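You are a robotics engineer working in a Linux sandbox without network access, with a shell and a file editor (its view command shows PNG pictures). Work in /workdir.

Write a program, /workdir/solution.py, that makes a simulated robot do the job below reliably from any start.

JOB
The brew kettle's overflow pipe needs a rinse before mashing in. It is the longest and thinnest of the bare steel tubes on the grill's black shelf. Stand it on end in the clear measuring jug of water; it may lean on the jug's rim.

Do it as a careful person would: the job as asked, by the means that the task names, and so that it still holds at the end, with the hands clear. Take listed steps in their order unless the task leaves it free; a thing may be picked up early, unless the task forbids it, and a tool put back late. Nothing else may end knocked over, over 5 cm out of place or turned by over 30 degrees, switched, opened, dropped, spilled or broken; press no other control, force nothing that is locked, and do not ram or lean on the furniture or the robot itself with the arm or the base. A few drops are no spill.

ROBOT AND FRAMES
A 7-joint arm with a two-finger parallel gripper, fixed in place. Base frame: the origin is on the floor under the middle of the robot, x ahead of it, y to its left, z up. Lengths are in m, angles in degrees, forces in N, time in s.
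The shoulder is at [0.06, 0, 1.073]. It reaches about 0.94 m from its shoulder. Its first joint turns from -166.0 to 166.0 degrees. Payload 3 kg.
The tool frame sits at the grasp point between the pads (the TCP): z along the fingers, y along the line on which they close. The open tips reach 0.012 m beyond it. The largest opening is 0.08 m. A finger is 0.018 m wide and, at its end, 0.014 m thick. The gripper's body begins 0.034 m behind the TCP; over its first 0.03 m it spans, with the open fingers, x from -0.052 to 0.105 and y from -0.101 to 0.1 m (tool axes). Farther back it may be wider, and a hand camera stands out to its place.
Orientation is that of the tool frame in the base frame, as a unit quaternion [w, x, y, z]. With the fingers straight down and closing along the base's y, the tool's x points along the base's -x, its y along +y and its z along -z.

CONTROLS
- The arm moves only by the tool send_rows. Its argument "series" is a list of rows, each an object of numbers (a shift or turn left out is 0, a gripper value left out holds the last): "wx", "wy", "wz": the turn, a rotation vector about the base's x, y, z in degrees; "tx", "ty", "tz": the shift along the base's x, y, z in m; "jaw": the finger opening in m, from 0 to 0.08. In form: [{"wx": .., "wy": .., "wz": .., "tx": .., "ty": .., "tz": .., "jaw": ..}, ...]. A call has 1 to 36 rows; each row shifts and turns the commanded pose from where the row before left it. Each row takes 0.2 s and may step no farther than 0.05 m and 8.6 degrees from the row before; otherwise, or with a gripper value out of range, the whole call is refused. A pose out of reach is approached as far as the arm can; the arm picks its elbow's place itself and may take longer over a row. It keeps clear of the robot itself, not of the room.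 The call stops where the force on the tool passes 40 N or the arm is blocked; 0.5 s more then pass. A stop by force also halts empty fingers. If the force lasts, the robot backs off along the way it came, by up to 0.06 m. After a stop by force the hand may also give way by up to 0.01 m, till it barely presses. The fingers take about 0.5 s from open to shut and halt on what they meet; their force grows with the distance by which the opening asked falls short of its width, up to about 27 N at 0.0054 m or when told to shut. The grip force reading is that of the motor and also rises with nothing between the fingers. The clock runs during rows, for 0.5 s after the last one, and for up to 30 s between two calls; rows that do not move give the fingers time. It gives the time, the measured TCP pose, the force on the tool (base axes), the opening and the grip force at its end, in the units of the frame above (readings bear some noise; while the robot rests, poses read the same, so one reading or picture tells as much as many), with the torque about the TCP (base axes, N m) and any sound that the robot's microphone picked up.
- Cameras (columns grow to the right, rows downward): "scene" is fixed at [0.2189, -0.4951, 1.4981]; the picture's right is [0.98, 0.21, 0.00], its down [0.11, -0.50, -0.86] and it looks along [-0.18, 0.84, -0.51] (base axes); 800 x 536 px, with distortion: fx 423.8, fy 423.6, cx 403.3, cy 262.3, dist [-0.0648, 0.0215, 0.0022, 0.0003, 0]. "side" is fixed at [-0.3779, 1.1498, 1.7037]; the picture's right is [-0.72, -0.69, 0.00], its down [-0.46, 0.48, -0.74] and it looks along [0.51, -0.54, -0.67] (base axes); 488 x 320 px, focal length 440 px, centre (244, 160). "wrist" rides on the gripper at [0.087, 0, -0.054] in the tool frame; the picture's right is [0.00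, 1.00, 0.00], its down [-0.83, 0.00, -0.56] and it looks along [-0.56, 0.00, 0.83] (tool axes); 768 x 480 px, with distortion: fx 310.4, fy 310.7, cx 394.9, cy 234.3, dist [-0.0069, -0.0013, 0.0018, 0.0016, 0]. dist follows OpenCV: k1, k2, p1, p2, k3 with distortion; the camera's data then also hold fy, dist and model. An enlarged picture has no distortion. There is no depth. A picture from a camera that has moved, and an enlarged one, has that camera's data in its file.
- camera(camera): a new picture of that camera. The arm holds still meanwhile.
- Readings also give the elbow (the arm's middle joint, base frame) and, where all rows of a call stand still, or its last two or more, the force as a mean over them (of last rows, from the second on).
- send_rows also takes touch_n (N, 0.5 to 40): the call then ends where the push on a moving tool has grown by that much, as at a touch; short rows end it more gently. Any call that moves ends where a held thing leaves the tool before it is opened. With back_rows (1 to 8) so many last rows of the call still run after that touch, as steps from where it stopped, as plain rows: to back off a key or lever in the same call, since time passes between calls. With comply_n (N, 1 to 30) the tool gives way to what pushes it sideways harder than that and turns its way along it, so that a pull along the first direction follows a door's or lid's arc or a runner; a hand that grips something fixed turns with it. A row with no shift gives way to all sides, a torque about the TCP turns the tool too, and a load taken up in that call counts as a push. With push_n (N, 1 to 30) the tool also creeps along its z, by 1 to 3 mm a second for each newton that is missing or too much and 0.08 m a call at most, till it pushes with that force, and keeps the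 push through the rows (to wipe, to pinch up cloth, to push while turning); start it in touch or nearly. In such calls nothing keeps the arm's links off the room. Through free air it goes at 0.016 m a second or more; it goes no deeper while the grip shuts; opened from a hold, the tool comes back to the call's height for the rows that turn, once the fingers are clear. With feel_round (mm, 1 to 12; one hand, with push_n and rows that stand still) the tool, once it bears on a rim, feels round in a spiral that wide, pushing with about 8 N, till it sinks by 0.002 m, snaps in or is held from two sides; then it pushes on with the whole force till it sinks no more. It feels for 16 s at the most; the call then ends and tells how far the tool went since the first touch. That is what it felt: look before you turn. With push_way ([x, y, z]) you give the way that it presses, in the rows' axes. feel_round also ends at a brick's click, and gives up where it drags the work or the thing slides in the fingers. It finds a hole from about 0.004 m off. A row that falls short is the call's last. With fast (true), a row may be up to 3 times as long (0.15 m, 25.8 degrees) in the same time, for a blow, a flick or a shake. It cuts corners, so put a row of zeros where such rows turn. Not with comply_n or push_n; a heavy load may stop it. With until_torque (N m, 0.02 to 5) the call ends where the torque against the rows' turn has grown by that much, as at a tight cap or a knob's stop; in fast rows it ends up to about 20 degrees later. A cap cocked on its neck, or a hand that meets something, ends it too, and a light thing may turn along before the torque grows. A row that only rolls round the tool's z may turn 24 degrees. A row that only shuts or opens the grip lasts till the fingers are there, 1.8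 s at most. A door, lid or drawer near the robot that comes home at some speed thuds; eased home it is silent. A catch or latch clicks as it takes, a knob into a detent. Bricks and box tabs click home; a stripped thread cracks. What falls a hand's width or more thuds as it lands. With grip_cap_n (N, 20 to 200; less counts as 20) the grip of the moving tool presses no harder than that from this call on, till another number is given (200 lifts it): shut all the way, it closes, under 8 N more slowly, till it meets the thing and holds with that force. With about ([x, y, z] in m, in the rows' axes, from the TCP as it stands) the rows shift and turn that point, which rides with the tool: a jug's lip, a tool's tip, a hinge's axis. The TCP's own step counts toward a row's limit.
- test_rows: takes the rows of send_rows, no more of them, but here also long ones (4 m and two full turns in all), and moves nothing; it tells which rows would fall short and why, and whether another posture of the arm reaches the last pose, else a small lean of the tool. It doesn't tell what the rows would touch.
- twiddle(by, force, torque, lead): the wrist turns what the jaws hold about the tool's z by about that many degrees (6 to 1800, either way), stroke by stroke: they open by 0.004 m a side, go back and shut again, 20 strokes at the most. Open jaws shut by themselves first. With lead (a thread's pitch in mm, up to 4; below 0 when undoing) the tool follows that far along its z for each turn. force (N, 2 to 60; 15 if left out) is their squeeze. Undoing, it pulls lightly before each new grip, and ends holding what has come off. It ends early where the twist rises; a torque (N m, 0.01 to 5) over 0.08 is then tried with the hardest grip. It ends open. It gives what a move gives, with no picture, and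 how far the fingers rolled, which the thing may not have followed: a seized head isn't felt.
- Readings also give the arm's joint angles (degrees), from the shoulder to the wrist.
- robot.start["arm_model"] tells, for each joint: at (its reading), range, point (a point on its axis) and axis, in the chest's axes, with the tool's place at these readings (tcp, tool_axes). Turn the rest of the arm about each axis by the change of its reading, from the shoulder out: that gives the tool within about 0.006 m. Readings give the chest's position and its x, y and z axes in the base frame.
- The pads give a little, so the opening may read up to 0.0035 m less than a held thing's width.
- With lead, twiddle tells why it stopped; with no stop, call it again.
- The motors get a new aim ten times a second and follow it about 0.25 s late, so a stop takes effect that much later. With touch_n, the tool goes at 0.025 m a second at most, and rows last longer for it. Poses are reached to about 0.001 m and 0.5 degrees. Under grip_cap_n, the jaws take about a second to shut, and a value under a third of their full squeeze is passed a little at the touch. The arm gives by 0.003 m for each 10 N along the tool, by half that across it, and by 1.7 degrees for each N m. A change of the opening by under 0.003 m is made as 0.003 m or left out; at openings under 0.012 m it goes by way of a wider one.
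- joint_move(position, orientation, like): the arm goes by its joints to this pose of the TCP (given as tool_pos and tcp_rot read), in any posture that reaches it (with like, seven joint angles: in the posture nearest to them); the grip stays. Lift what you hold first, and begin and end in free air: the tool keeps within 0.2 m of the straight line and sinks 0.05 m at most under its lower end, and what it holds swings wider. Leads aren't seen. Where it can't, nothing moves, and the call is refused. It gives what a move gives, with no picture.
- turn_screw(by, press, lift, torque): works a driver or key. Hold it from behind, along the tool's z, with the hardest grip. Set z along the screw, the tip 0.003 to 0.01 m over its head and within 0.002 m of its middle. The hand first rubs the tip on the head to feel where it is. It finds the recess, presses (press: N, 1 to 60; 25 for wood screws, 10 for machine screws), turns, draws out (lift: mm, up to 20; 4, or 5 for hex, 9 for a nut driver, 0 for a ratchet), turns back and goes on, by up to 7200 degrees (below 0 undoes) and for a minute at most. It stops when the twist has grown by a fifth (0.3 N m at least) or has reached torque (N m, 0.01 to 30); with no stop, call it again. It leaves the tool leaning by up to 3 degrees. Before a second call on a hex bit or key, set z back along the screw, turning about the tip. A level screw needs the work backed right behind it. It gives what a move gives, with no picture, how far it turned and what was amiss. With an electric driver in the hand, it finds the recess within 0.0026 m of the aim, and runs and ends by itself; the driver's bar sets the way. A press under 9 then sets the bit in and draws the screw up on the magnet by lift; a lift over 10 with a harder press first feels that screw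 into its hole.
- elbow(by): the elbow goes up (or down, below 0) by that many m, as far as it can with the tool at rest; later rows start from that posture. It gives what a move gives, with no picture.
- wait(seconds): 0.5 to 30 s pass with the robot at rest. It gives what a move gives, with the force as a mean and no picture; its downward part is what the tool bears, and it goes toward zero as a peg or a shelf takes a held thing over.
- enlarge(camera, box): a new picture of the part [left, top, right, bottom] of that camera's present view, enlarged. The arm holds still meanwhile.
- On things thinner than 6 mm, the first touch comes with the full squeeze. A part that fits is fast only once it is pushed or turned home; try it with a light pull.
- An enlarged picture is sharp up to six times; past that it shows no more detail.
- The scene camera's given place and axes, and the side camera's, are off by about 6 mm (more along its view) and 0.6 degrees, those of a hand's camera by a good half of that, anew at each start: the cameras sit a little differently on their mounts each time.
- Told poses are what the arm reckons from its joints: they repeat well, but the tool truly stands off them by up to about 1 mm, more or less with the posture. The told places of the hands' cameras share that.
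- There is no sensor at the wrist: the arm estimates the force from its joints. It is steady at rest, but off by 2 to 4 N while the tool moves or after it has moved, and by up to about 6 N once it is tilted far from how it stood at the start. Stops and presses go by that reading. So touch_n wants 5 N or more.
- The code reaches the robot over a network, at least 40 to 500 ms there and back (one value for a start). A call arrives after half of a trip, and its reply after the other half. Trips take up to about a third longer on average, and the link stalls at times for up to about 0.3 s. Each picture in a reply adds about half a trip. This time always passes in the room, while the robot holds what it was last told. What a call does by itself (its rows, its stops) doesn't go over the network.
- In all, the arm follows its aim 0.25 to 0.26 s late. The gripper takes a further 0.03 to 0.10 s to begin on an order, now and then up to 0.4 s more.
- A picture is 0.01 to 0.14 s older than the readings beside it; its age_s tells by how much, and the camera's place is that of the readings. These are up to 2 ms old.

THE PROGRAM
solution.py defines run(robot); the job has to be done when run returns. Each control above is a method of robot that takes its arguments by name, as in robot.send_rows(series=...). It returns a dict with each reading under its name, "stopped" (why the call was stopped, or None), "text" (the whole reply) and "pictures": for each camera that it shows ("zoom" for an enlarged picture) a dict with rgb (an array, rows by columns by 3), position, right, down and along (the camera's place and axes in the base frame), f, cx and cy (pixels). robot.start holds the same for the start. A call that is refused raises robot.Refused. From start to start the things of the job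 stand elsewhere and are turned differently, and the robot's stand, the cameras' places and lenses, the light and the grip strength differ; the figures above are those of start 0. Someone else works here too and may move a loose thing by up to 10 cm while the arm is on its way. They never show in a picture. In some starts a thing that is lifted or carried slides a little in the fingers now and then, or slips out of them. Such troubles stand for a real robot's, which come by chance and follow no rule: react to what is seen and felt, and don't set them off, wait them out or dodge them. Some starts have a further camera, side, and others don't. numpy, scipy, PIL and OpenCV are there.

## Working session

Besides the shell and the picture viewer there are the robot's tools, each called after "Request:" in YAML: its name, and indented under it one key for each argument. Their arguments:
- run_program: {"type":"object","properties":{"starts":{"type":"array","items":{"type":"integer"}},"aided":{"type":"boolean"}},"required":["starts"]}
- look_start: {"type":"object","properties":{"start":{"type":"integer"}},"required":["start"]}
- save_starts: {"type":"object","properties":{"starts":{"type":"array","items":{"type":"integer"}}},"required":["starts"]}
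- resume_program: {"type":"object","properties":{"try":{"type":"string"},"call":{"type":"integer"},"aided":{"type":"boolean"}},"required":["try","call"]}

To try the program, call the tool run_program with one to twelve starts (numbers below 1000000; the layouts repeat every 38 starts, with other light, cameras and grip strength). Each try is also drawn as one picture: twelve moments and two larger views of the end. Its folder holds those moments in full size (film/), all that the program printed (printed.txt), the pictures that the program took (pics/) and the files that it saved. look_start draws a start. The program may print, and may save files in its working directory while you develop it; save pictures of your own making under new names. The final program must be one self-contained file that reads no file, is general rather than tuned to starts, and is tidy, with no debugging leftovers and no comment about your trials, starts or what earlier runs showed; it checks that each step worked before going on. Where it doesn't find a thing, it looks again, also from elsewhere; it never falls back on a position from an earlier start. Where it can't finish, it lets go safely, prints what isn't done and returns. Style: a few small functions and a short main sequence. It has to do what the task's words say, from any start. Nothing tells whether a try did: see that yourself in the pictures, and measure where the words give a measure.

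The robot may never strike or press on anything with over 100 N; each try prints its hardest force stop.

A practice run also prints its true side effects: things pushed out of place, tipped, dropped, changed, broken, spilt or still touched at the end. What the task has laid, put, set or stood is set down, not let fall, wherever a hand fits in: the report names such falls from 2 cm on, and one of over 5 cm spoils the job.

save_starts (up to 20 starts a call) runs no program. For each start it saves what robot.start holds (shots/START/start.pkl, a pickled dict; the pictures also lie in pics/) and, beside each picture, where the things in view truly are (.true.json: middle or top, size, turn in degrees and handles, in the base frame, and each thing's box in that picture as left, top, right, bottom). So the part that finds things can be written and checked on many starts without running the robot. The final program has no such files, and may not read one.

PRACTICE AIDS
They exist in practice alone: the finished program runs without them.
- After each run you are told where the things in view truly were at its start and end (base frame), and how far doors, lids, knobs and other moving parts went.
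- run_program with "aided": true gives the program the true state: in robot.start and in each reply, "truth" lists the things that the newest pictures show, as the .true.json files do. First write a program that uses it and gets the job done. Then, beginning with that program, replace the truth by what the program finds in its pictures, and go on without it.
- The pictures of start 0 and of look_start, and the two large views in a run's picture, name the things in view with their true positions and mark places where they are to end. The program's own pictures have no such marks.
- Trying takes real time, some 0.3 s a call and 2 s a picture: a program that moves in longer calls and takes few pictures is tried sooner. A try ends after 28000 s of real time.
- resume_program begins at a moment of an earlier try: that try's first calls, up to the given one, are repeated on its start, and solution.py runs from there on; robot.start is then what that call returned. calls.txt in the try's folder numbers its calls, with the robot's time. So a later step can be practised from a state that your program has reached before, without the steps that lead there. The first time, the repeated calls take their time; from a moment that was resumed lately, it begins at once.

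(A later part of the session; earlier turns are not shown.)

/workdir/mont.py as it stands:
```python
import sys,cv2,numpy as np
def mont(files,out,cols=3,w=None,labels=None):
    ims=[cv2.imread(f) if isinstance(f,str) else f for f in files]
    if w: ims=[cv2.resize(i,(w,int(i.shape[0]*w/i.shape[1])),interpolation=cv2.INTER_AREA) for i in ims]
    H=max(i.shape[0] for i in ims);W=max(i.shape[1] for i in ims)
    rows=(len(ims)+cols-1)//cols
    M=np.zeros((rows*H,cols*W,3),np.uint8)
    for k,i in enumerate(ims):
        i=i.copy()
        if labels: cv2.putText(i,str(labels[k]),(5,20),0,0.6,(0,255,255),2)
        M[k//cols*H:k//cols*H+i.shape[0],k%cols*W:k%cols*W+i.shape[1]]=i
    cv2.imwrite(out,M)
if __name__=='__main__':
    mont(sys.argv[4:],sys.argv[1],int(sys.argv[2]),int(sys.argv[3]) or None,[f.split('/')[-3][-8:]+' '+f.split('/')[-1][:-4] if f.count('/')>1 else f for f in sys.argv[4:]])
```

View /workdir/pics/m1.png

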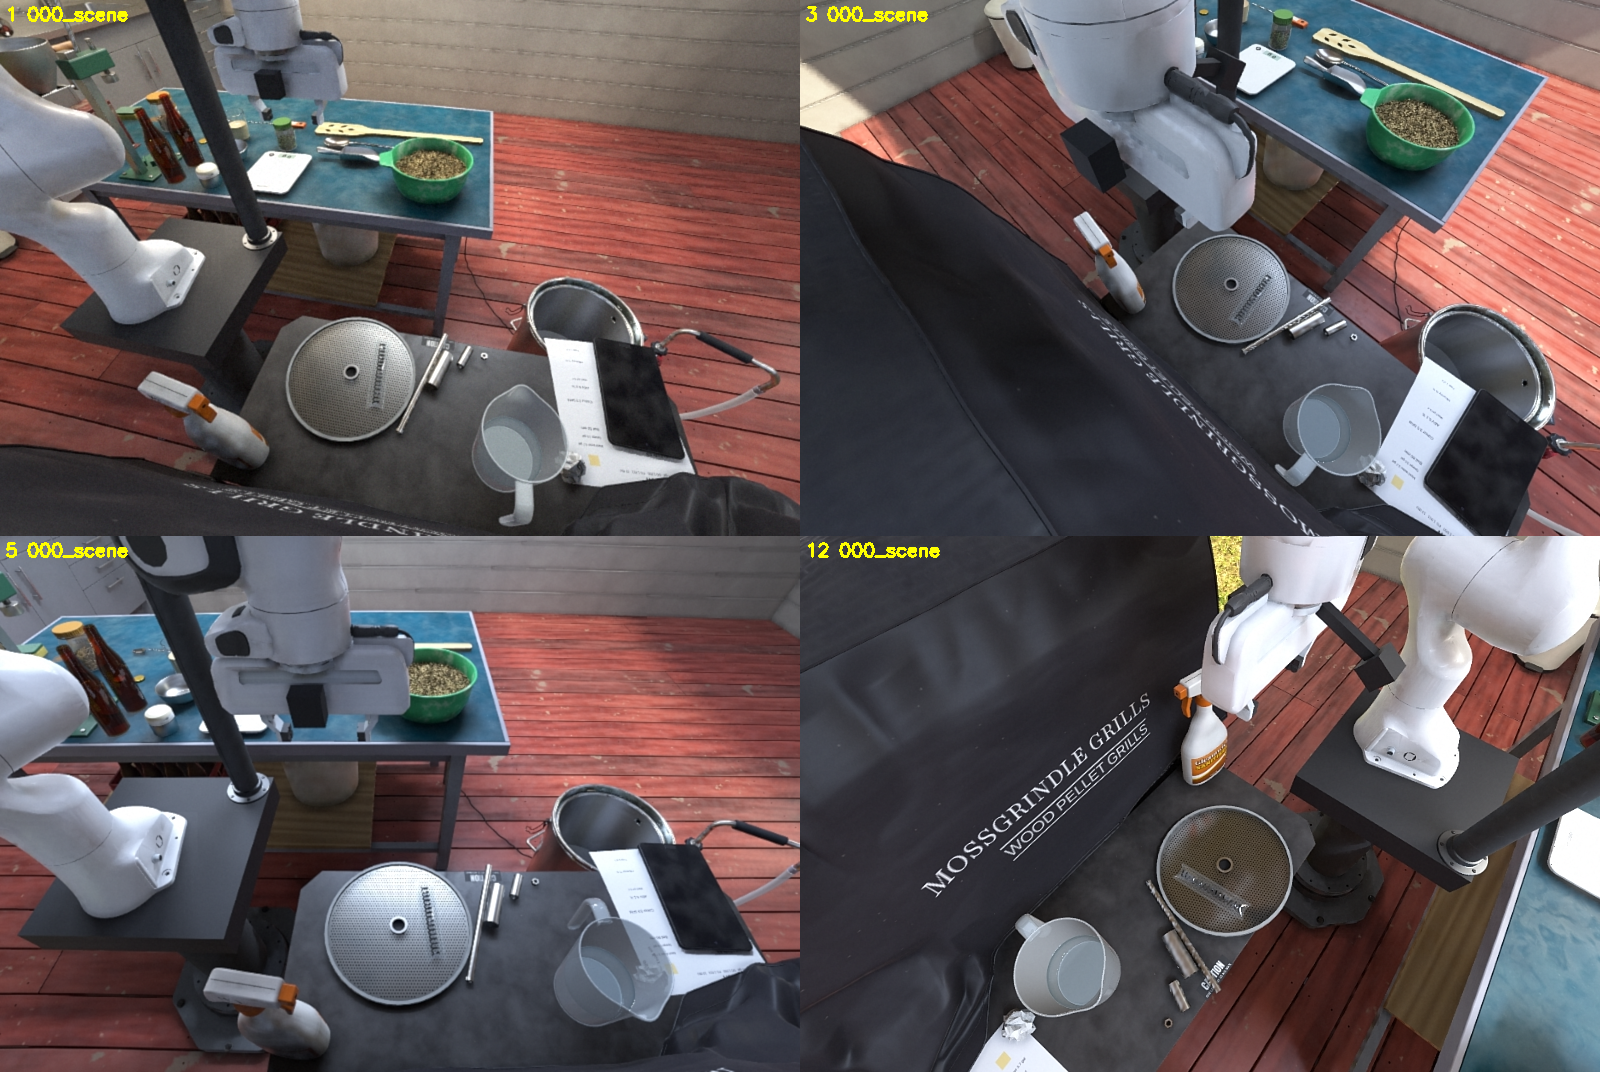

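View /workdir/pics/m2.png

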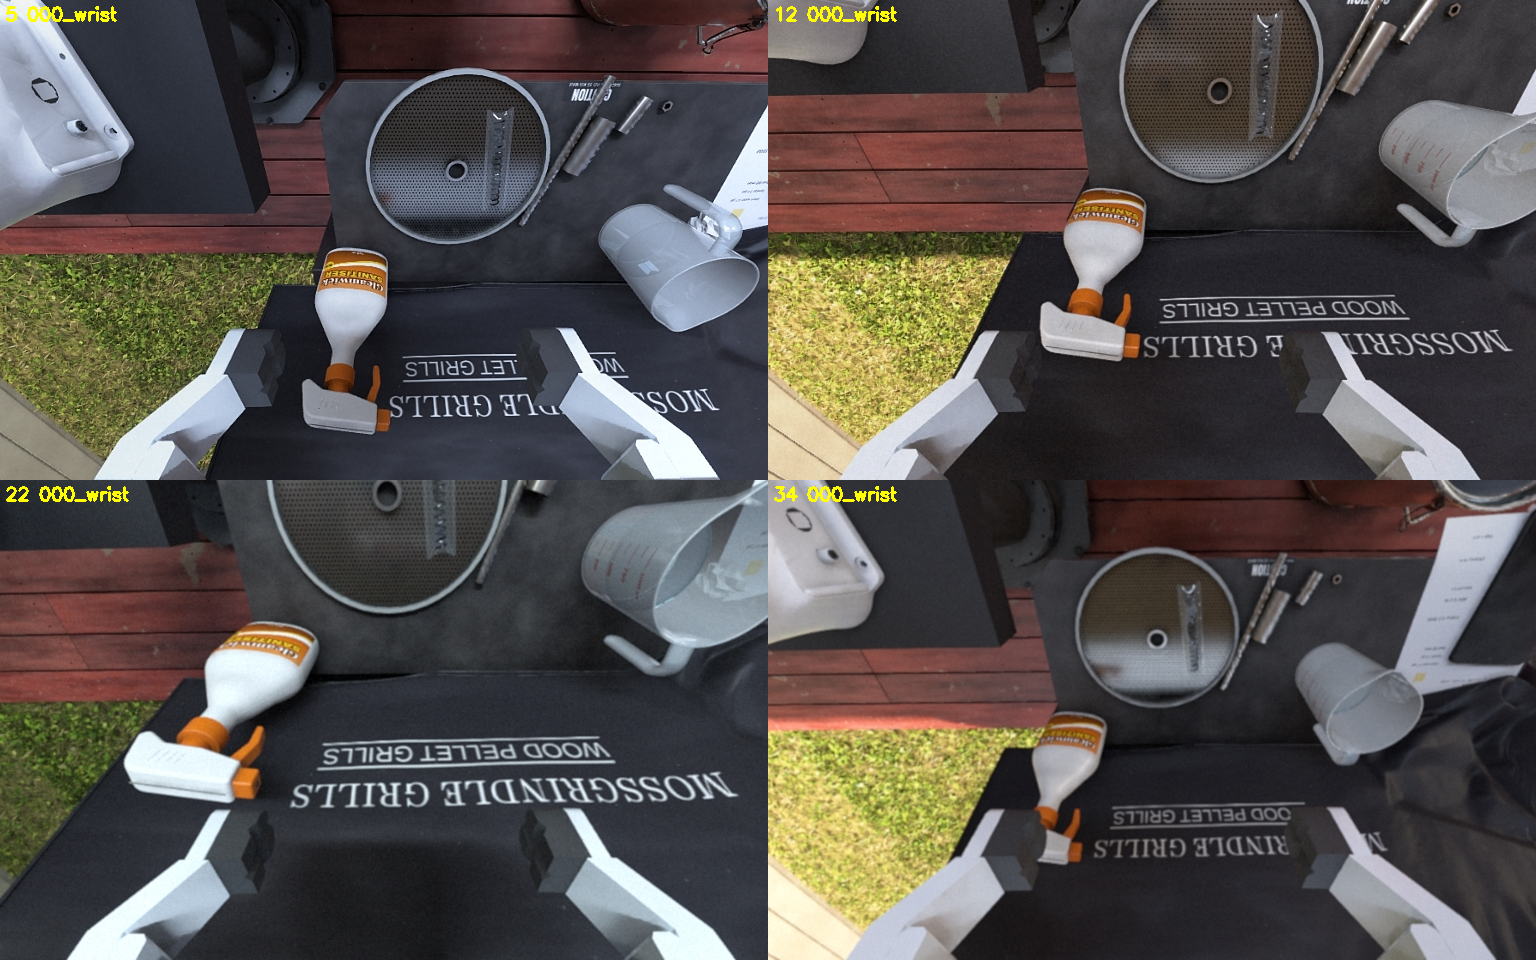

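```bash
cd /workdir; python3 mont.py pics/m1.png 3 0 shots/{1,3,4,5,7,12,13,22,29}/pics/000_side.png
cat > solution.py <<'E'
import numpy as np, pickle, time
from scipy.spatial.transform import Rotation as Rot
def rot(r):
    w,x,y,z=r['tcp_rot']; return Rot.from_quat([x,y,z,w])
def move(robot,st,p,R,jaw=None):
    p0=np.array(st['tool_pos']);R0=rot(st)
    d=np.array(p)-p0; w=(R*R0.inv()).as_rotvec(degrees=True)
    n=int(max(1,np.ceil(np.linalg.norm(d)/0.04),np.ceil(np.linalg.norm(w)/8)))
    row=dict(zip(['tx','ty','tz','wx','wy','wz'],map(float,np.r_[d,w]/n)))
    if jaw is not None: row['jaw']=jaw
    r=robot.send_rows(series=[row]*n+[{}])
    print(r['text'],list(r.get('pictures',{})))
    return r
def tool(yaw,tilt):
    return Rot.from_euler('z',yaw,degrees=True)*Rot.from_euler('y',180-tilt,degrees=True)
def run(robot):
    st=robot.start
    T={t['name']:t for t in st['truth']}
    print(st['truth'])
    p=np.array(T['overflow pipe']['centre'])
    st=move(robot,st,[p[0]+0.03,p[1]+0.05,1.08],tool(0,-30))
    r=robot.camera(camera='wrist'); print(r.keys(), r['text'])
    r=robot.enlarge(camera='wrist',box=[256,80,512,240]); print(r['text'],{k:(v if k!='rgb' else v.shape) for k,v in r['pictures']['zoom'].items()})
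    st=move(robot,st,[p[0]+0.0,p[1]+0.02,0.92],tool(-16,-15))
    r=robot.camera(camera='wrist')
    st=move(robot,st,[p[0]-0.085,p[1]+0.025,0.78],tool(-16,15),0.03)
    r=robot.camera(camera='wrist')
    r=robot.enlarge(camera='wrist',box=[256,200,512,440])
    r=robot.camera(camera='scene')
    r=robot.camera(camera='side')
E
```

```text
(no output)
```

View /workdir/pics/m1.png

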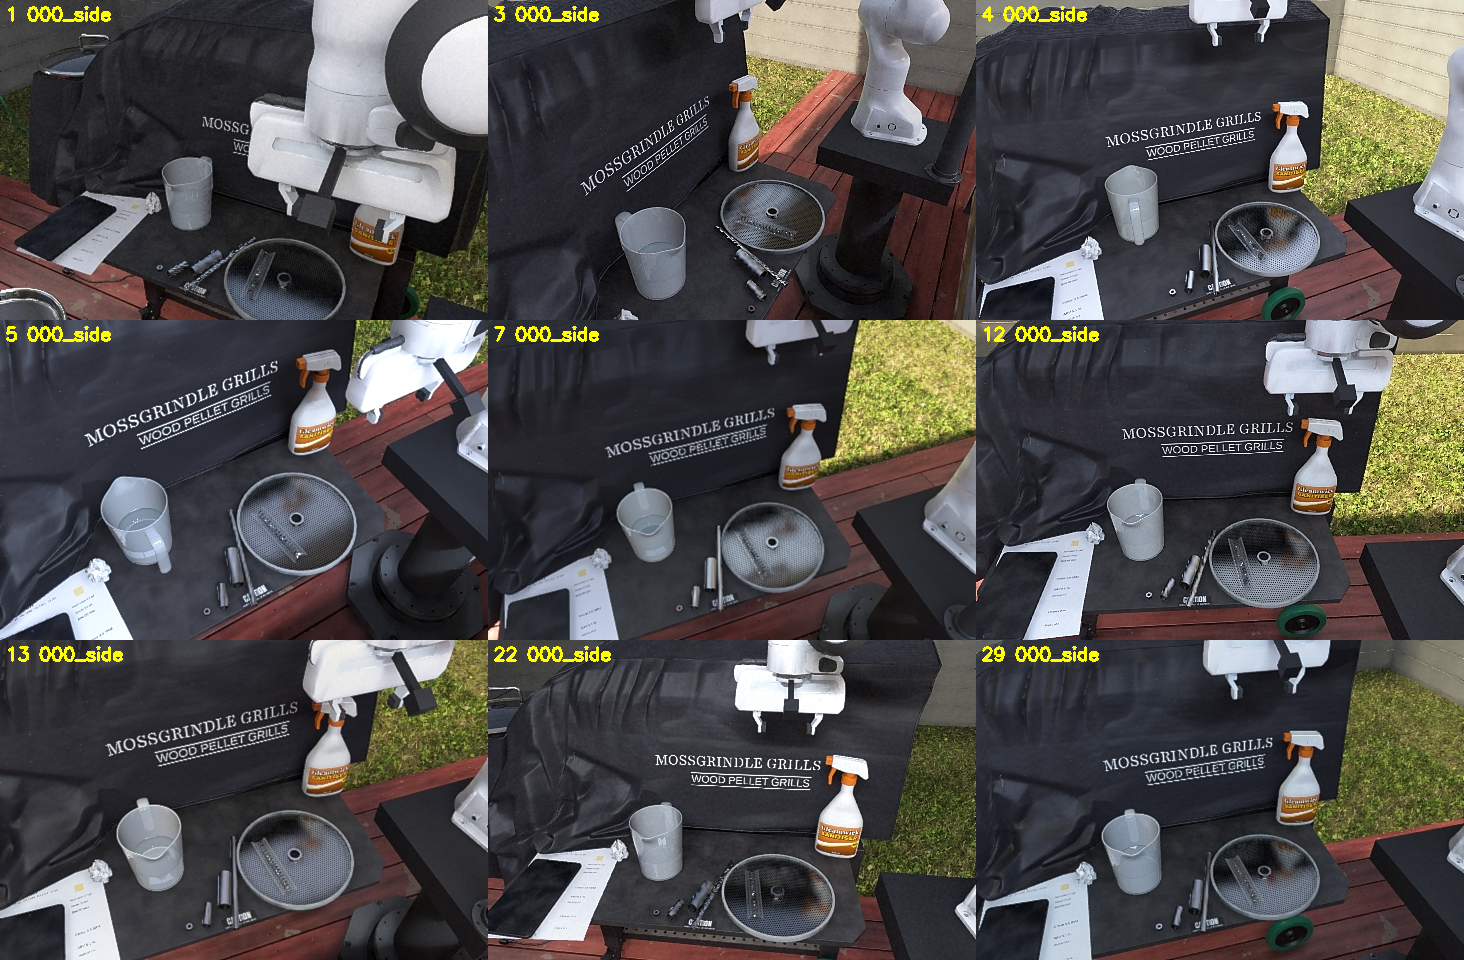

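Request:
run_program:
  starts: [12]
  aided: true

```text
start 12: the program ran to its end; ended at 7 s after 10 calls; force stops 0; side effects: none; picture: runs/003_start12/film.png
truly, at the start (base frame, m): overflow pipe middle [0.154, 0.588, 0.696], turned 74.0 degrees; measuring jug middle [0.245, 0.73, 0.762], turned 0.0 degrees; spray bottle trigger middle [0.343, 0.331, 0.915], turned to -0.0 degrees (shut 0.0, open 20.0); spray bottle middle [0.338, 0.295, 0.825], turned -98.0 degrees; mash plate middle [0.169, 0.444, 0.696], turned -90.0 degrees; bagged spring middle [0.158, 0.498, 0.701], turned -173.0 degrees; overflow inlet middle [0.133, 0.615, 0.703], turned -108.0 degrees
truly, at the end (base frame, m): overflow pipe middle [0.154, 0.588, 0.696], turned 74.0 degrees; measuring jug middle [0.245, 0.73, 0.762], turned 0.0 degrees; pipe collar middle [0.094, 0.662, 0.699], turned -112.0 degrees; overflow inlet middle [0.133, 0.615, 0.703], turned -108.0 degrees; pipe nut middle [0.082, 0.702, 0.694], turned -90.0 degrees; bagged spring middle [0.158, 0.498, 0.701], turned -173.0 degrees; mash plate middle [0.169, 0.444, 0.696], turned -90.0 degrees; paper wad middle [0.261, 0.852, 0.715], turned -70.0 degrees; brew sheet middle [0.139, 0.951, 0.69], its own corners [[-0.007, 1.049, 0.683], [0.008, 0.834, 0.684], [0.286, 0.853, 0.69], [0.27, 1.068, 0.69]], 100% lying open; tablet middle [0.106, 0.995, 0.695], turned -92.0 degrees; tablet button middle [0.007, 0.999, 0.7], slid to -0.0 (shut 0.0, open 0.001); spray bottle trigger middle [0.343, 0.331, 0.915], turned to -0.0 degrees (shut 0.0, open 20.0); spray bottle middle [0.338, 0.295, 0.825], turned -98.0 degrees
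truly, parts that move: spray bottle trigger turns from 0 (shut) to 20 (open) degrees: -0 at the start, -0 to -0 on the way, -0 at the end; tablet button slides from 0 (shut) to 1 (open) mm: -0 at the start, -0 to -0 on the way, -0 at the end; rear lid clip turns from 0 (shut) to 148 (open) degrees: -0 at the start, -0 to -0 on the way, -0 at the end
: [[0.325, 0.73, 0.77]]}, {'name': 'spray bottle trigger', 'centre': [0.343, 0.331, 0.915], 'handles': [[0.344, 0.338, 0.91]], 'moves': 'turns', 'axis': [-0.99, 0.14, 0.0], 'pivot': [0.343, 0.327, 0.938], 'now': -0.0, 'shut_open': [0.0, 20.0]}, {'name': 'spray bottle', 'centre': [0.338, 0.295, 0.825], 'size': [0.111, 0.058, 0.27], 'yaw': -98.0, 'tilt': 0, 'foot_top_z': [0.69, 0.96]}, {'name': 'mash plate', 'centre': [0.169, 0.444, 0.696], 'size': [0.256, 0.256, 0.012], 'yaw': -90.0, 'tilt': 0, 'foot_top_z': [0.69, 0.702]}, {'name': 'bagged spring', 'centre': [0.158, 0.498, 0.701], 'size': [0.147, 0.03, 0.014], 'yaw': -173.0, 'tilt': 0, 'foot_top_z': [0.694, 0.708]}, {'name': 'overflow inlet', 'centre': [0.133, 0.615, 0.703], 'size': [0.027, 0.026, 0.075], 'yaw': -108.0, 'tilt': 90, 'foot_top_z': [0.685, 0.721]}]
time: 2.2
tool_pos: [0.1842, 0.6388, 1.0797]
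tcp_rot: [-0.259, -0.001, 0.966, -0.001]
contact_force: [-3.8, 2.1, -2.4]
torque: [-0.02, -0.33, -0.06]
finger_gap: 0.0801
grip_force: 0.1
joint angles: [69.0, 23.9, 2.3, 85.6, 27.5, 82.2, 64.4]
elbow: [0.1301, 0.1908, 1.3279]
joints allow a turn about the tool's z of: [60.0, -280.0]
chest position: [-0.0, 0.0001, 1.073]
chest axes: [[1.0, 0.0, 0.0], [0.0, 1.0, 0.0], [0.0, 0.0, 1.0]] []
dict_keys(['stopped', 'text', 'taken', 'truth', 'pictures']) taken
2.98 times; it has an f, cx and cy of its own {'position': array([0.1359, 0.6387, 1.1689]), 'right': array([-0.0013,  1.    , -0.0012]), 'down': array([0.9972, 0.0014, 0.0745]), 'along': array([ 0.0745, -0.001 , -0.9972]), 'f': 925.0, 'cx': 417.7, 'cy': 463.0, 'age_s': 0.021, 'rgb': (480, 768, 3)}
time: 4.5
tool_pos: [0.1535, 0.6074, 0.9208]
tcp_rot: [-0.129, 0.137, 0.982, 0.021]
contact_force: [-2.0, 1.6, -0.9]
torque: [-0.03, -0.13, -0.13]
finger_gap: 0.0801
grip_force: 0.1
joint angles: [79.8, 21.6, -1.6, 113.2, 21.9, 46.0, 78.8]
elbow: [0.096, 0.1901, 1.336]
joints allow a turn about the tool's z of: [40.0, -340.0]
chest position: [-0.0001, 0.0, 1.073]
chest axes: [[1.0, 0.0, 0.0], [0.0, 1.0, 0.0], [0.0, 0.0, 1.0]] []
time: 6.5
tool_pos: [0.0695, 0.6128, 0.7797]
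tcp_rot: [0.13, 0.141, 0.981, -0.02]
contact_force: [-1.4, -0.6, -2.3]
torque: [0.11, -0.08, 0.08]
finger_gap: 0.0297
grip_force: 0.1
joint angles: [110.2, 41.1, -19.3, 107.7, -2.4, 38.6, 113.1]
elbow: [-0.0071, 0.259, 1.2599]
joints allow a turn about the tool's z of: [10.0, -350.0]
chest position: [-0.0002, 0.0, 1.073]
chest axes: [[1.0, 0.0002, 0.0], [-0.0002, 1.0, 0.0], [0.0, 0.0, 1.0]] []
```

```bash
cd /workdir; ls -R runs/003_start12; cat runs/003_start12/calls.txt; python3 mont.py pics/m1.png 2 0 $(ls runs/003_start12/pics/*.png | grep -v 000_)
```

```text
runs/003_start12:
calls.txt
film
film.png
pics
printed.txt
solution.py

runs/003_start12/film:
00_0s.png
01_0s.png
02_7s.png
03_7s.png
04_7s.png
05_7s.png
06_7s.png
07_7s.png
08_7s.png
09_7s.png
10_7s.png
11_7s.png

runs/003_start12/pics:
000_scene.json
000_scene.png
000_side.json
000_side.png
000_wrist.json
000_wrist.png
002_wrist.json
002_wrist.png
003_zoom.json
003_zoom.png
005_wrist.json
005_wrist.png
008_wrist.json
008_wrist.png
009_zoom.json
009_zoom.png
010_scene.json
010_scene.png
011_side.json
011_side.png
1 2.2 s send_rows
2 2.4 s camera
3 2.6 s enlarge
4 4.5 s send_rows
5 4.6 s camera
6 6.5 s send_rows
7 6.7 s camera
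8 6.9 s enlarge
9 7.1 s camera
10 7.3 s camera
```

View /workdir/pics/m1.png

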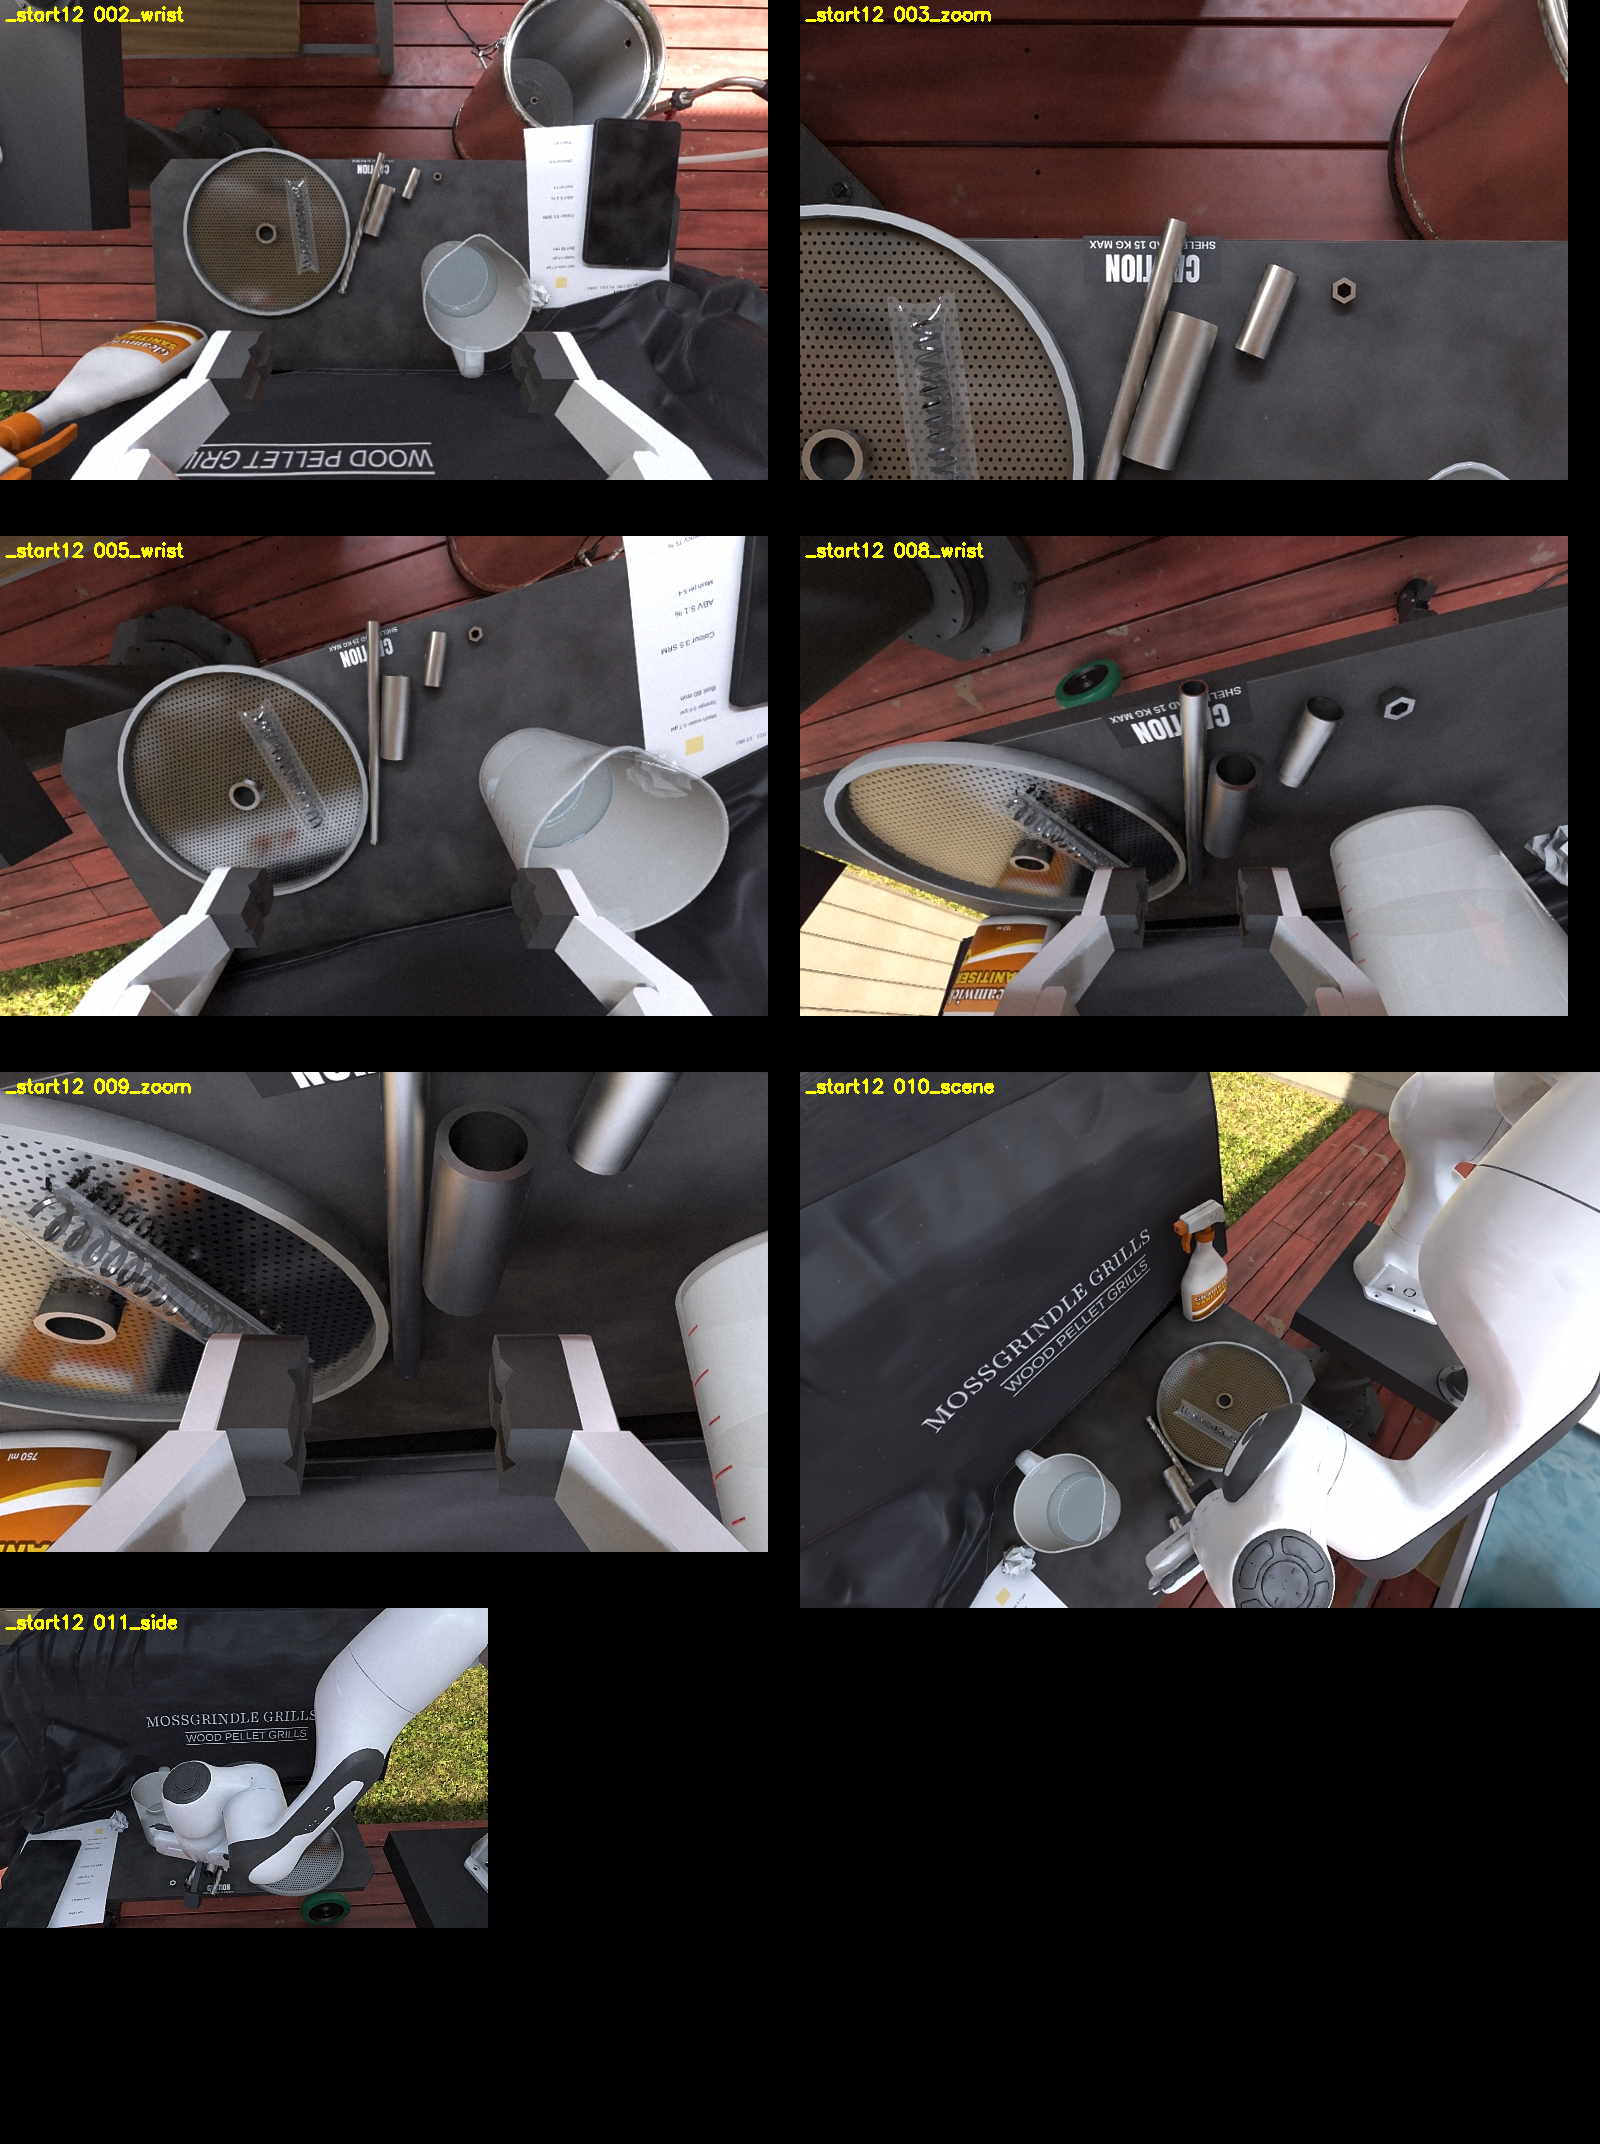

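```bash
cd /workdir; cat > lib.py <<'E'
import json,cv2,numpy as np
def load(f):
    f=f.replace('.png','')
    p=json.load(open(f+'.json')); p={k:(np.array(v) if isinstance(v,list) else v) for k,v in p.items()}
    p['rgb']=cv2.imread(f+'.png')[:,:,::-1].copy(); return p
def project(p,P):
    d=np.asarray(P,float)-p['position']
    z=d@p['along']; x=d@p['right']/z; y=d@p['down']/z
    if p.get('dist') is not None:
        k1,k2,p1,p2,k3=p['dist']; r2=x*x+y*y; g=1+r2*(k1+r2*(k2+r2*k3))
        x,y=x*g+2*p1*x*y+p2*(r2+2*x*x), y*g+p1*(r2+2*y*y)+2*p2*x*y
    return np.stack([p['f']*x+p['cx'],p.get('fy',p['f'])*y+p['cy']],-1)
def ortho(p,z,x0,x1,y0,y1,res):
    X,Y=np.meshgrid(np.arange(x0,x1,res),np.arange(y0,y1,res),indexing='ij')
    uv=project(p,np.stack([X,Y,np.full_like(X,z)],-1)).astype(np.float32)
    return cv2.remap(p['rgb'],uv[...,0],uv[...,1],cv2.INTER_CUBIC)
def circ(c,r,z,n=90):
    a=np.linspace(0,2*np.pi,n,endpoint=False); return np.c_[c[0]+r*np.cos(a),c[1]+r*np.sin(a),np.full(n,z)]
def draw(im,p,P,col=(255,0,0),s=1):
    for u in project(p,P): cv2.circle(im,tuple(np.round((u+0.5)*s-0.5).astype(int)),1,col,-1)
E
cat > t1.py <<'E'
from lib import *
from mont import mont
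out=[]
for f in ['002_wrist','005_wrist','000_wrist','000_scene']:
    p=load('runs/003_start12/pics/'+f)
    o=ortho(p,0.835,0.145,0.365,0.63,0.83,0.0005)
    cv2.circle(o,(200,200),120,(255,0,0),1); out.append(o[:,:,::-1])
for f in ['002_wrist','005_wrist','000_wrist','000_scene']:
    p=load('runs/003_start12/pics/'+f)
    o=ortho(p,0.69,0.145,0.365,0.63,0.83,0.0005)
    cv2.circle(o,(200,200),100,(255,0,0),1); out.append(o[:,:,::-1])
mont(out,'pics/m1.png',4)
# grill front
import pickle
a=load('shots/12/pics/000_wrist');b=load('runs/003_start12/pics/002_wrist');c=load('shots/12/pics/000_scene');d=load('shots/12/pics/000_side')
def ray(p,u):
    K=np.array([[p['f'],0,p['cx']],[0,p.get('fy',p['f']),p['cy']],[0,0,1]])
    x,y=cv2.undistortPoints(np.array([[u]],float),K,p.get('dist'))[0,0]
    r=p['along']+x*p['right']+y*p['down'];return r/np.linalg.norm(r)
def tri(*o):
    A=np.zeros((3,3));B=np.zeros(3)
    for p,u in o:
        r=ray(p,u);M=np.eye(3)-np.outer(r,r);A+=M;B+=M@p['position']
    return np.linalg.solve(A,B)
print(tri((a,(640,318)),(b,(435,475)),(c,(203,320))))
print(tri((a,(742,352)),(c,(122,352)),(d,(147,109))))
E
python3 t1.py
```

```text
[0.40213689 0.68300315 0.86420561]
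[0.40567544 0.77080132 0.91301553]
```

View /workdir/pics/m1.png

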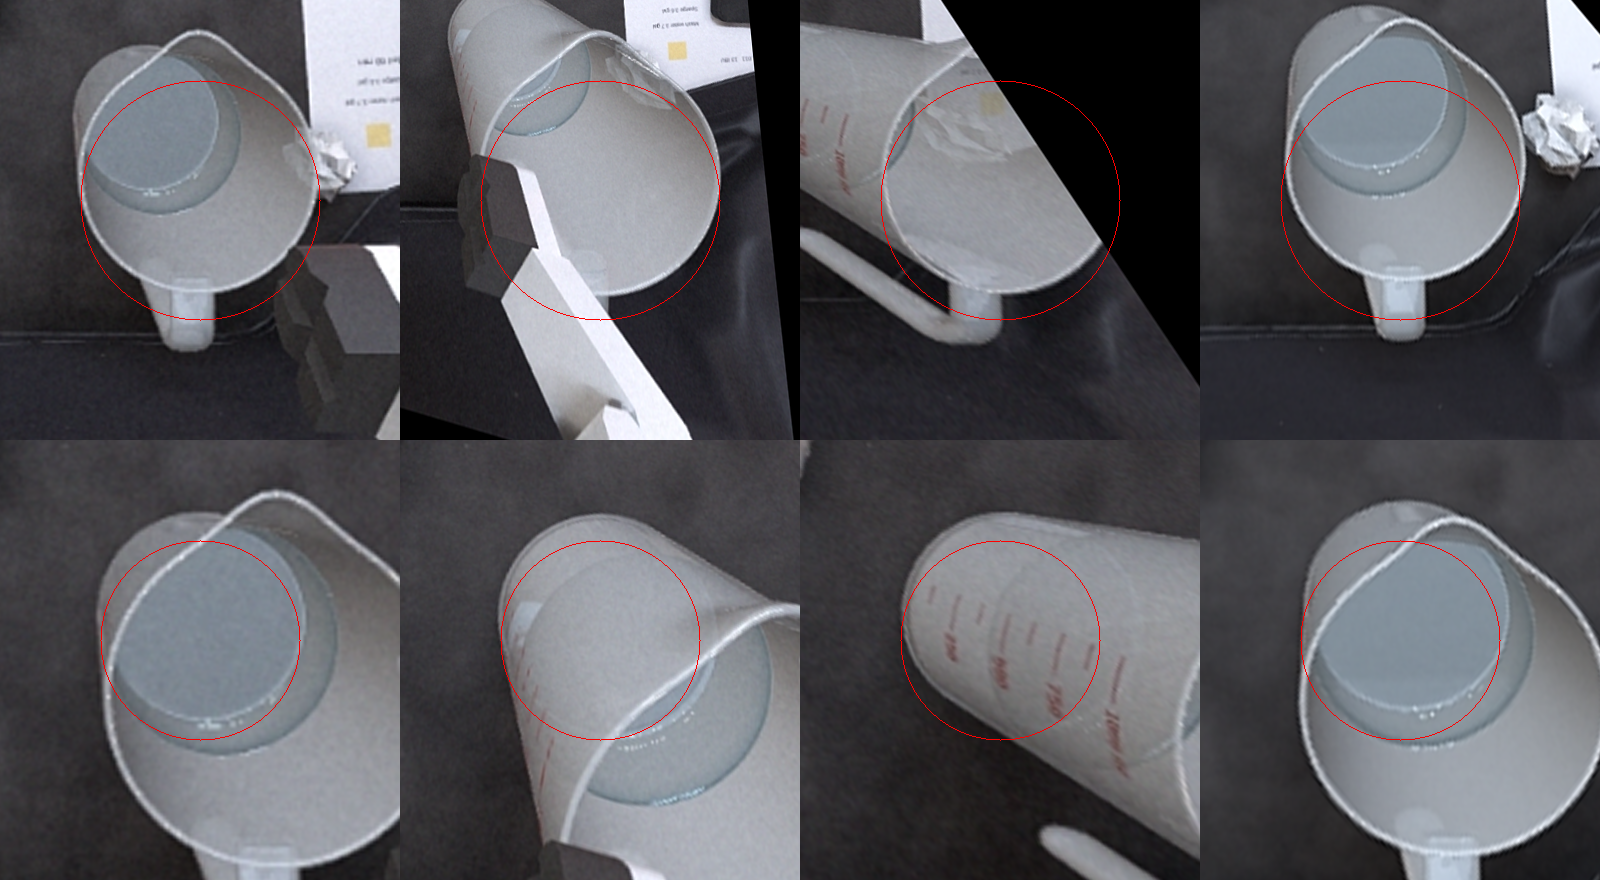

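```bash
cd /workdir; cat > t2.py <<'E'
from lib import *
from mont import mont
out=[]
for s,dx,dy in [(2,0,0),(13,-0.05,0),(22,-0.05,0),(32,0,0)]:
    p=load(f'shots/{s}/pics/000_scene'); im=p['rgb'].copy()
    im=(255*(im/255.)**0.6).astype(np.uint8)
    y=0.255
    for x in [0.4,0.45,0.5,0.55,0.6]:
        for z in [0.7,0.8,0.9,1.0,1.1]:
            draw(im,p,[[x+dx,y+dy,z]],(255,255,0) if z==1.0 else (255,0,0))
    out.append(im[:,:,::-1])
mont(out,'pics/m1.png',2)
E
python3 t2.py
```

```text
(no output)
```

View /workdir/pics/m1.png

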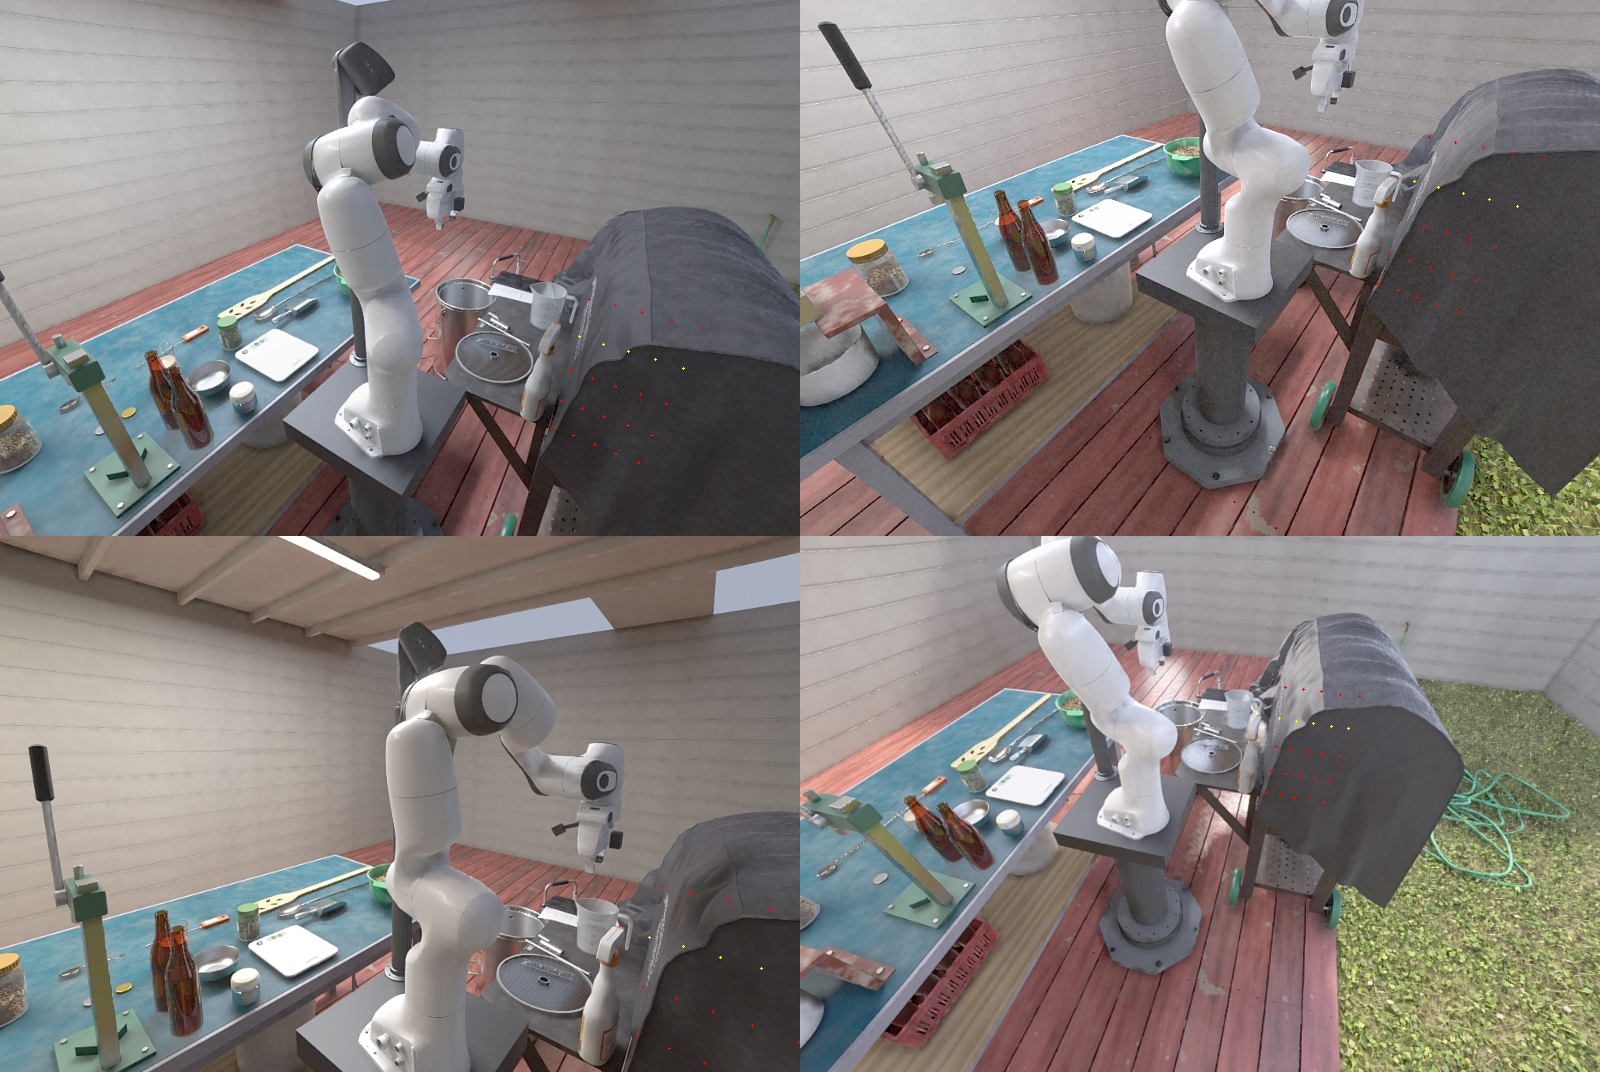

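```bash
cd /workdir; cat >> lib.py <<'E'
def ray(p,u):
    K=np.array([[p['f'],0,p['cx']],[0,p.get('fy',p['f']),p['cy']],[0,0,1]])
    x,y=cv2.undistortPoints(np.array([[u]],float),K,p.get('dist'))[0,0]
    r=p['along']+x*p['right']+y*p['down'];return r/np.linalg.norm(r)
def tri(*o):
    A=np.zeros((3,3));B=np.zeros(3)
    for p,u in o:
        r=ray(p,u);M=np.eye(3)-np.outer(r,r);A+=M;B+=M@p['position']
    return np.linalg.solve(A,B)
E
cat > t2.py <<'E'
from lib import *
P={}
for s,dx,dy in [(2,0,0),(13,-0.05,0),(22,-0.05,0),(32,0,0)]:
    p=load(f'shots/{s}/pics/000_scene'); p['position']=p['position']-[dx,dy,0];P[s]=p
q=tri((P[2],(656,346)),(P[13],(697,152)),(P[22],(742,380)),(P[32],(523,173)))
print(q)
for s,us in [(22,[(742,380),(720,392),(700,411),(670,424),(655,440),(640,480),(632,500)]),(13,[(697,152),(675,162),(655,178),(630,192),(610,230),(585,290)])]:
  for u in us:
    p=P[s];r=ray(p,u);print(s,np.round(p['position']+r*(q[1]-p['position'][1])/r[1],3))
E
python3 t2.py
```

```text
[0.50308714 0.07184627 1.14317065]
22 [0.502 0.072 1.142]
22 [0.483 0.072 1.12 ]
22 [0.467 0.072 1.089]
22 [0.437 0.072 1.059]
22 [0.423 0.072 1.03 ]
22 [0.411 0.072 0.962]
22 [0.405 0.072 0.925]
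13 [0.51  0.072 1.145]
13 [0.487 0.072 1.123]
13 [0.469 0.072 1.09 ]
13 [0.441 0.072 1.056]
13 [0.432 0.072 0.973]
13 [0.428 0.072 0.819]
```

```bash
cd /workdir; cat > solution.py <<'E'
import numpy as np, pickle, time
from scipy.spatial.transform import Rotation as Rot
UP=np.array([0,0,1.])
def unit(v): return np.asarray(v,float)/np.linalg.norm(v)
def level(deg): return np.array([np.cos(np.radians(deg)),np.sin(np.radians(deg)),0])
def rot(r):
    w,x,y,z=r['tcp_rot']; return Rot.from_quat([x,y,z,w])
class Arm:
    def __init__(s,robot): s.robot=robot; s.st=robot.start
    @property
    def p(s): return np.array(s.st['tool_pos'])
    @property
    def R(s): return rot(s.st)
    def send(s,rows,**k):
        s.st=s.robot.send_rows(series=rows,**k); r=s.st
        print('t',r['time'],r['tool_pos'],'F',r['contact_force'],'T',r['torque'],'gap',r['finger_gap'],r['grip_force'],r['joint angles'],r['stopped'])
        return r
    def go(s,p,R=None,jaw=None,step=0.03,turn=6,w=None,**k):
        d=np.array(p)-s.p
        if w is None: w=np.zeros(3) if R is None else (R*s.R.inv()).as_rotvec(degrees=True)
        n=int(max(2,np.ceil(np.linalg.norm(d)/step),np.ceil(np.linalg.norm(w)/turn)))
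        row=dict(zip(['tx','ty','tz','wx','wy','wz'],map(float,np.r_[d,w]/n)))
        if jaw is not None: row['jaw']=jaw
        rows=[row]*n+[{}]
        for i in range(0,len(rows),36): r=s.send(rows[i:i+36],**k)
        return r
    def look(s,c='wrist'):
        r=s.robot.camera(camera=c)
        T={t['name']:t for t in r['truth']}
        for n in ['overflow pipe','measuring jug']:
            if n in T: print('    ',n,{k:v for k,v in T[n].items() if k in('centre','yaw','tilt','foot_top_z')})
        return T
def tool(yaw,tilt):
    return Rot.from_euler('z',yaw,degrees=True)*Rot.from_euler('y',180-tilt,degrees=True)
A=np.radians(15)
def holding(d,toward):
    e=unit(toward-d*(toward@d)); z=e*np.cos(A)+d*np.sin(A); x=-d*np.cos(A)+e*np.sin(A)
    return Rot.from_matrix(np.c_[x,np.cross(z,x),z])
def run(robot):
    arm=Arm(robot)
    arm.go([0.15,0.64,1.08],tool(0,-30))
    T=arm.look()
    c=np.array(T['overflow pipe']['centre']); d=level(T['overflow pipe']['yaw']-90)
    arm.go(c+[0,0,0.22],tool(-16,-30))
    T=arm.look()
    c=np.array(T['overflow pipe']['centre']); d=level(T['overflow pipe']['yaw']-90)
    g=c-0.082*d; R=holding(d,-UP); z=R.apply([0,0,1])
    tcp=g-0.009*z
    arm.go(tcp+[0,0,0.05],R,jaw=0.03)
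    arm.look()
    arm.go(tcp+[0,0,0.005],R,step=0.015)
    arm.send([{'tz':-0.0015}]*8,touch_n=6)
    arm.send([{'tz':0.0015},{}])
    arm.send([{'jaw':0.0}])
    arm.look()
    gt=arm.R.inv().apply(g-arm.p); print('grip in tool',gt)
    arm.go(arm.p+[0,0,0.05],step=0.01)
    arm.look()
    arm.go([0.18,0.6,0.9])
    arm.look()
    arm.go(arm.p,w=np.array([0,0,180.]))
    T=arm.look()
    J=T['measuring jug']; j=np.array(J['centre'])-0.014*level(J['yaw']); j[2]=0.69
    L=np.radians(28); h=level(90); d=np.sin(L)*h-np.cos(L)*UP
    R=holding(d,level(0))
    tip=j+h*0.028+[0,0,0.008]
    tcp=tip-d*0.192-R.apply(gt)
    arm.go([tcp[0],0.6,tcp[2]+0.17],R)
    arm.look()
    arm.go(tcp+[0,0,0.17],R)
    arm.look();arm.look('scene');arm.look('side')
    arm.go(tcp,R,step=0.015)
    arm.look();arm.look('scene');arm.look('side')
    arm.send([{'jaw':0.016},{},{'jaw':0.022},{},{'jaw':0.028},{},{'jaw':0.034},{}])
    arm.look()
    arm.go(arm.p-0.08*R.apply([0,0,1]),step=0.015)
    arm.look()
    arm.go(arm.p+[0,0,0.1])
    arm.look();arm.look('scene');arm.look('side')
E
```

```text
(no output)
```

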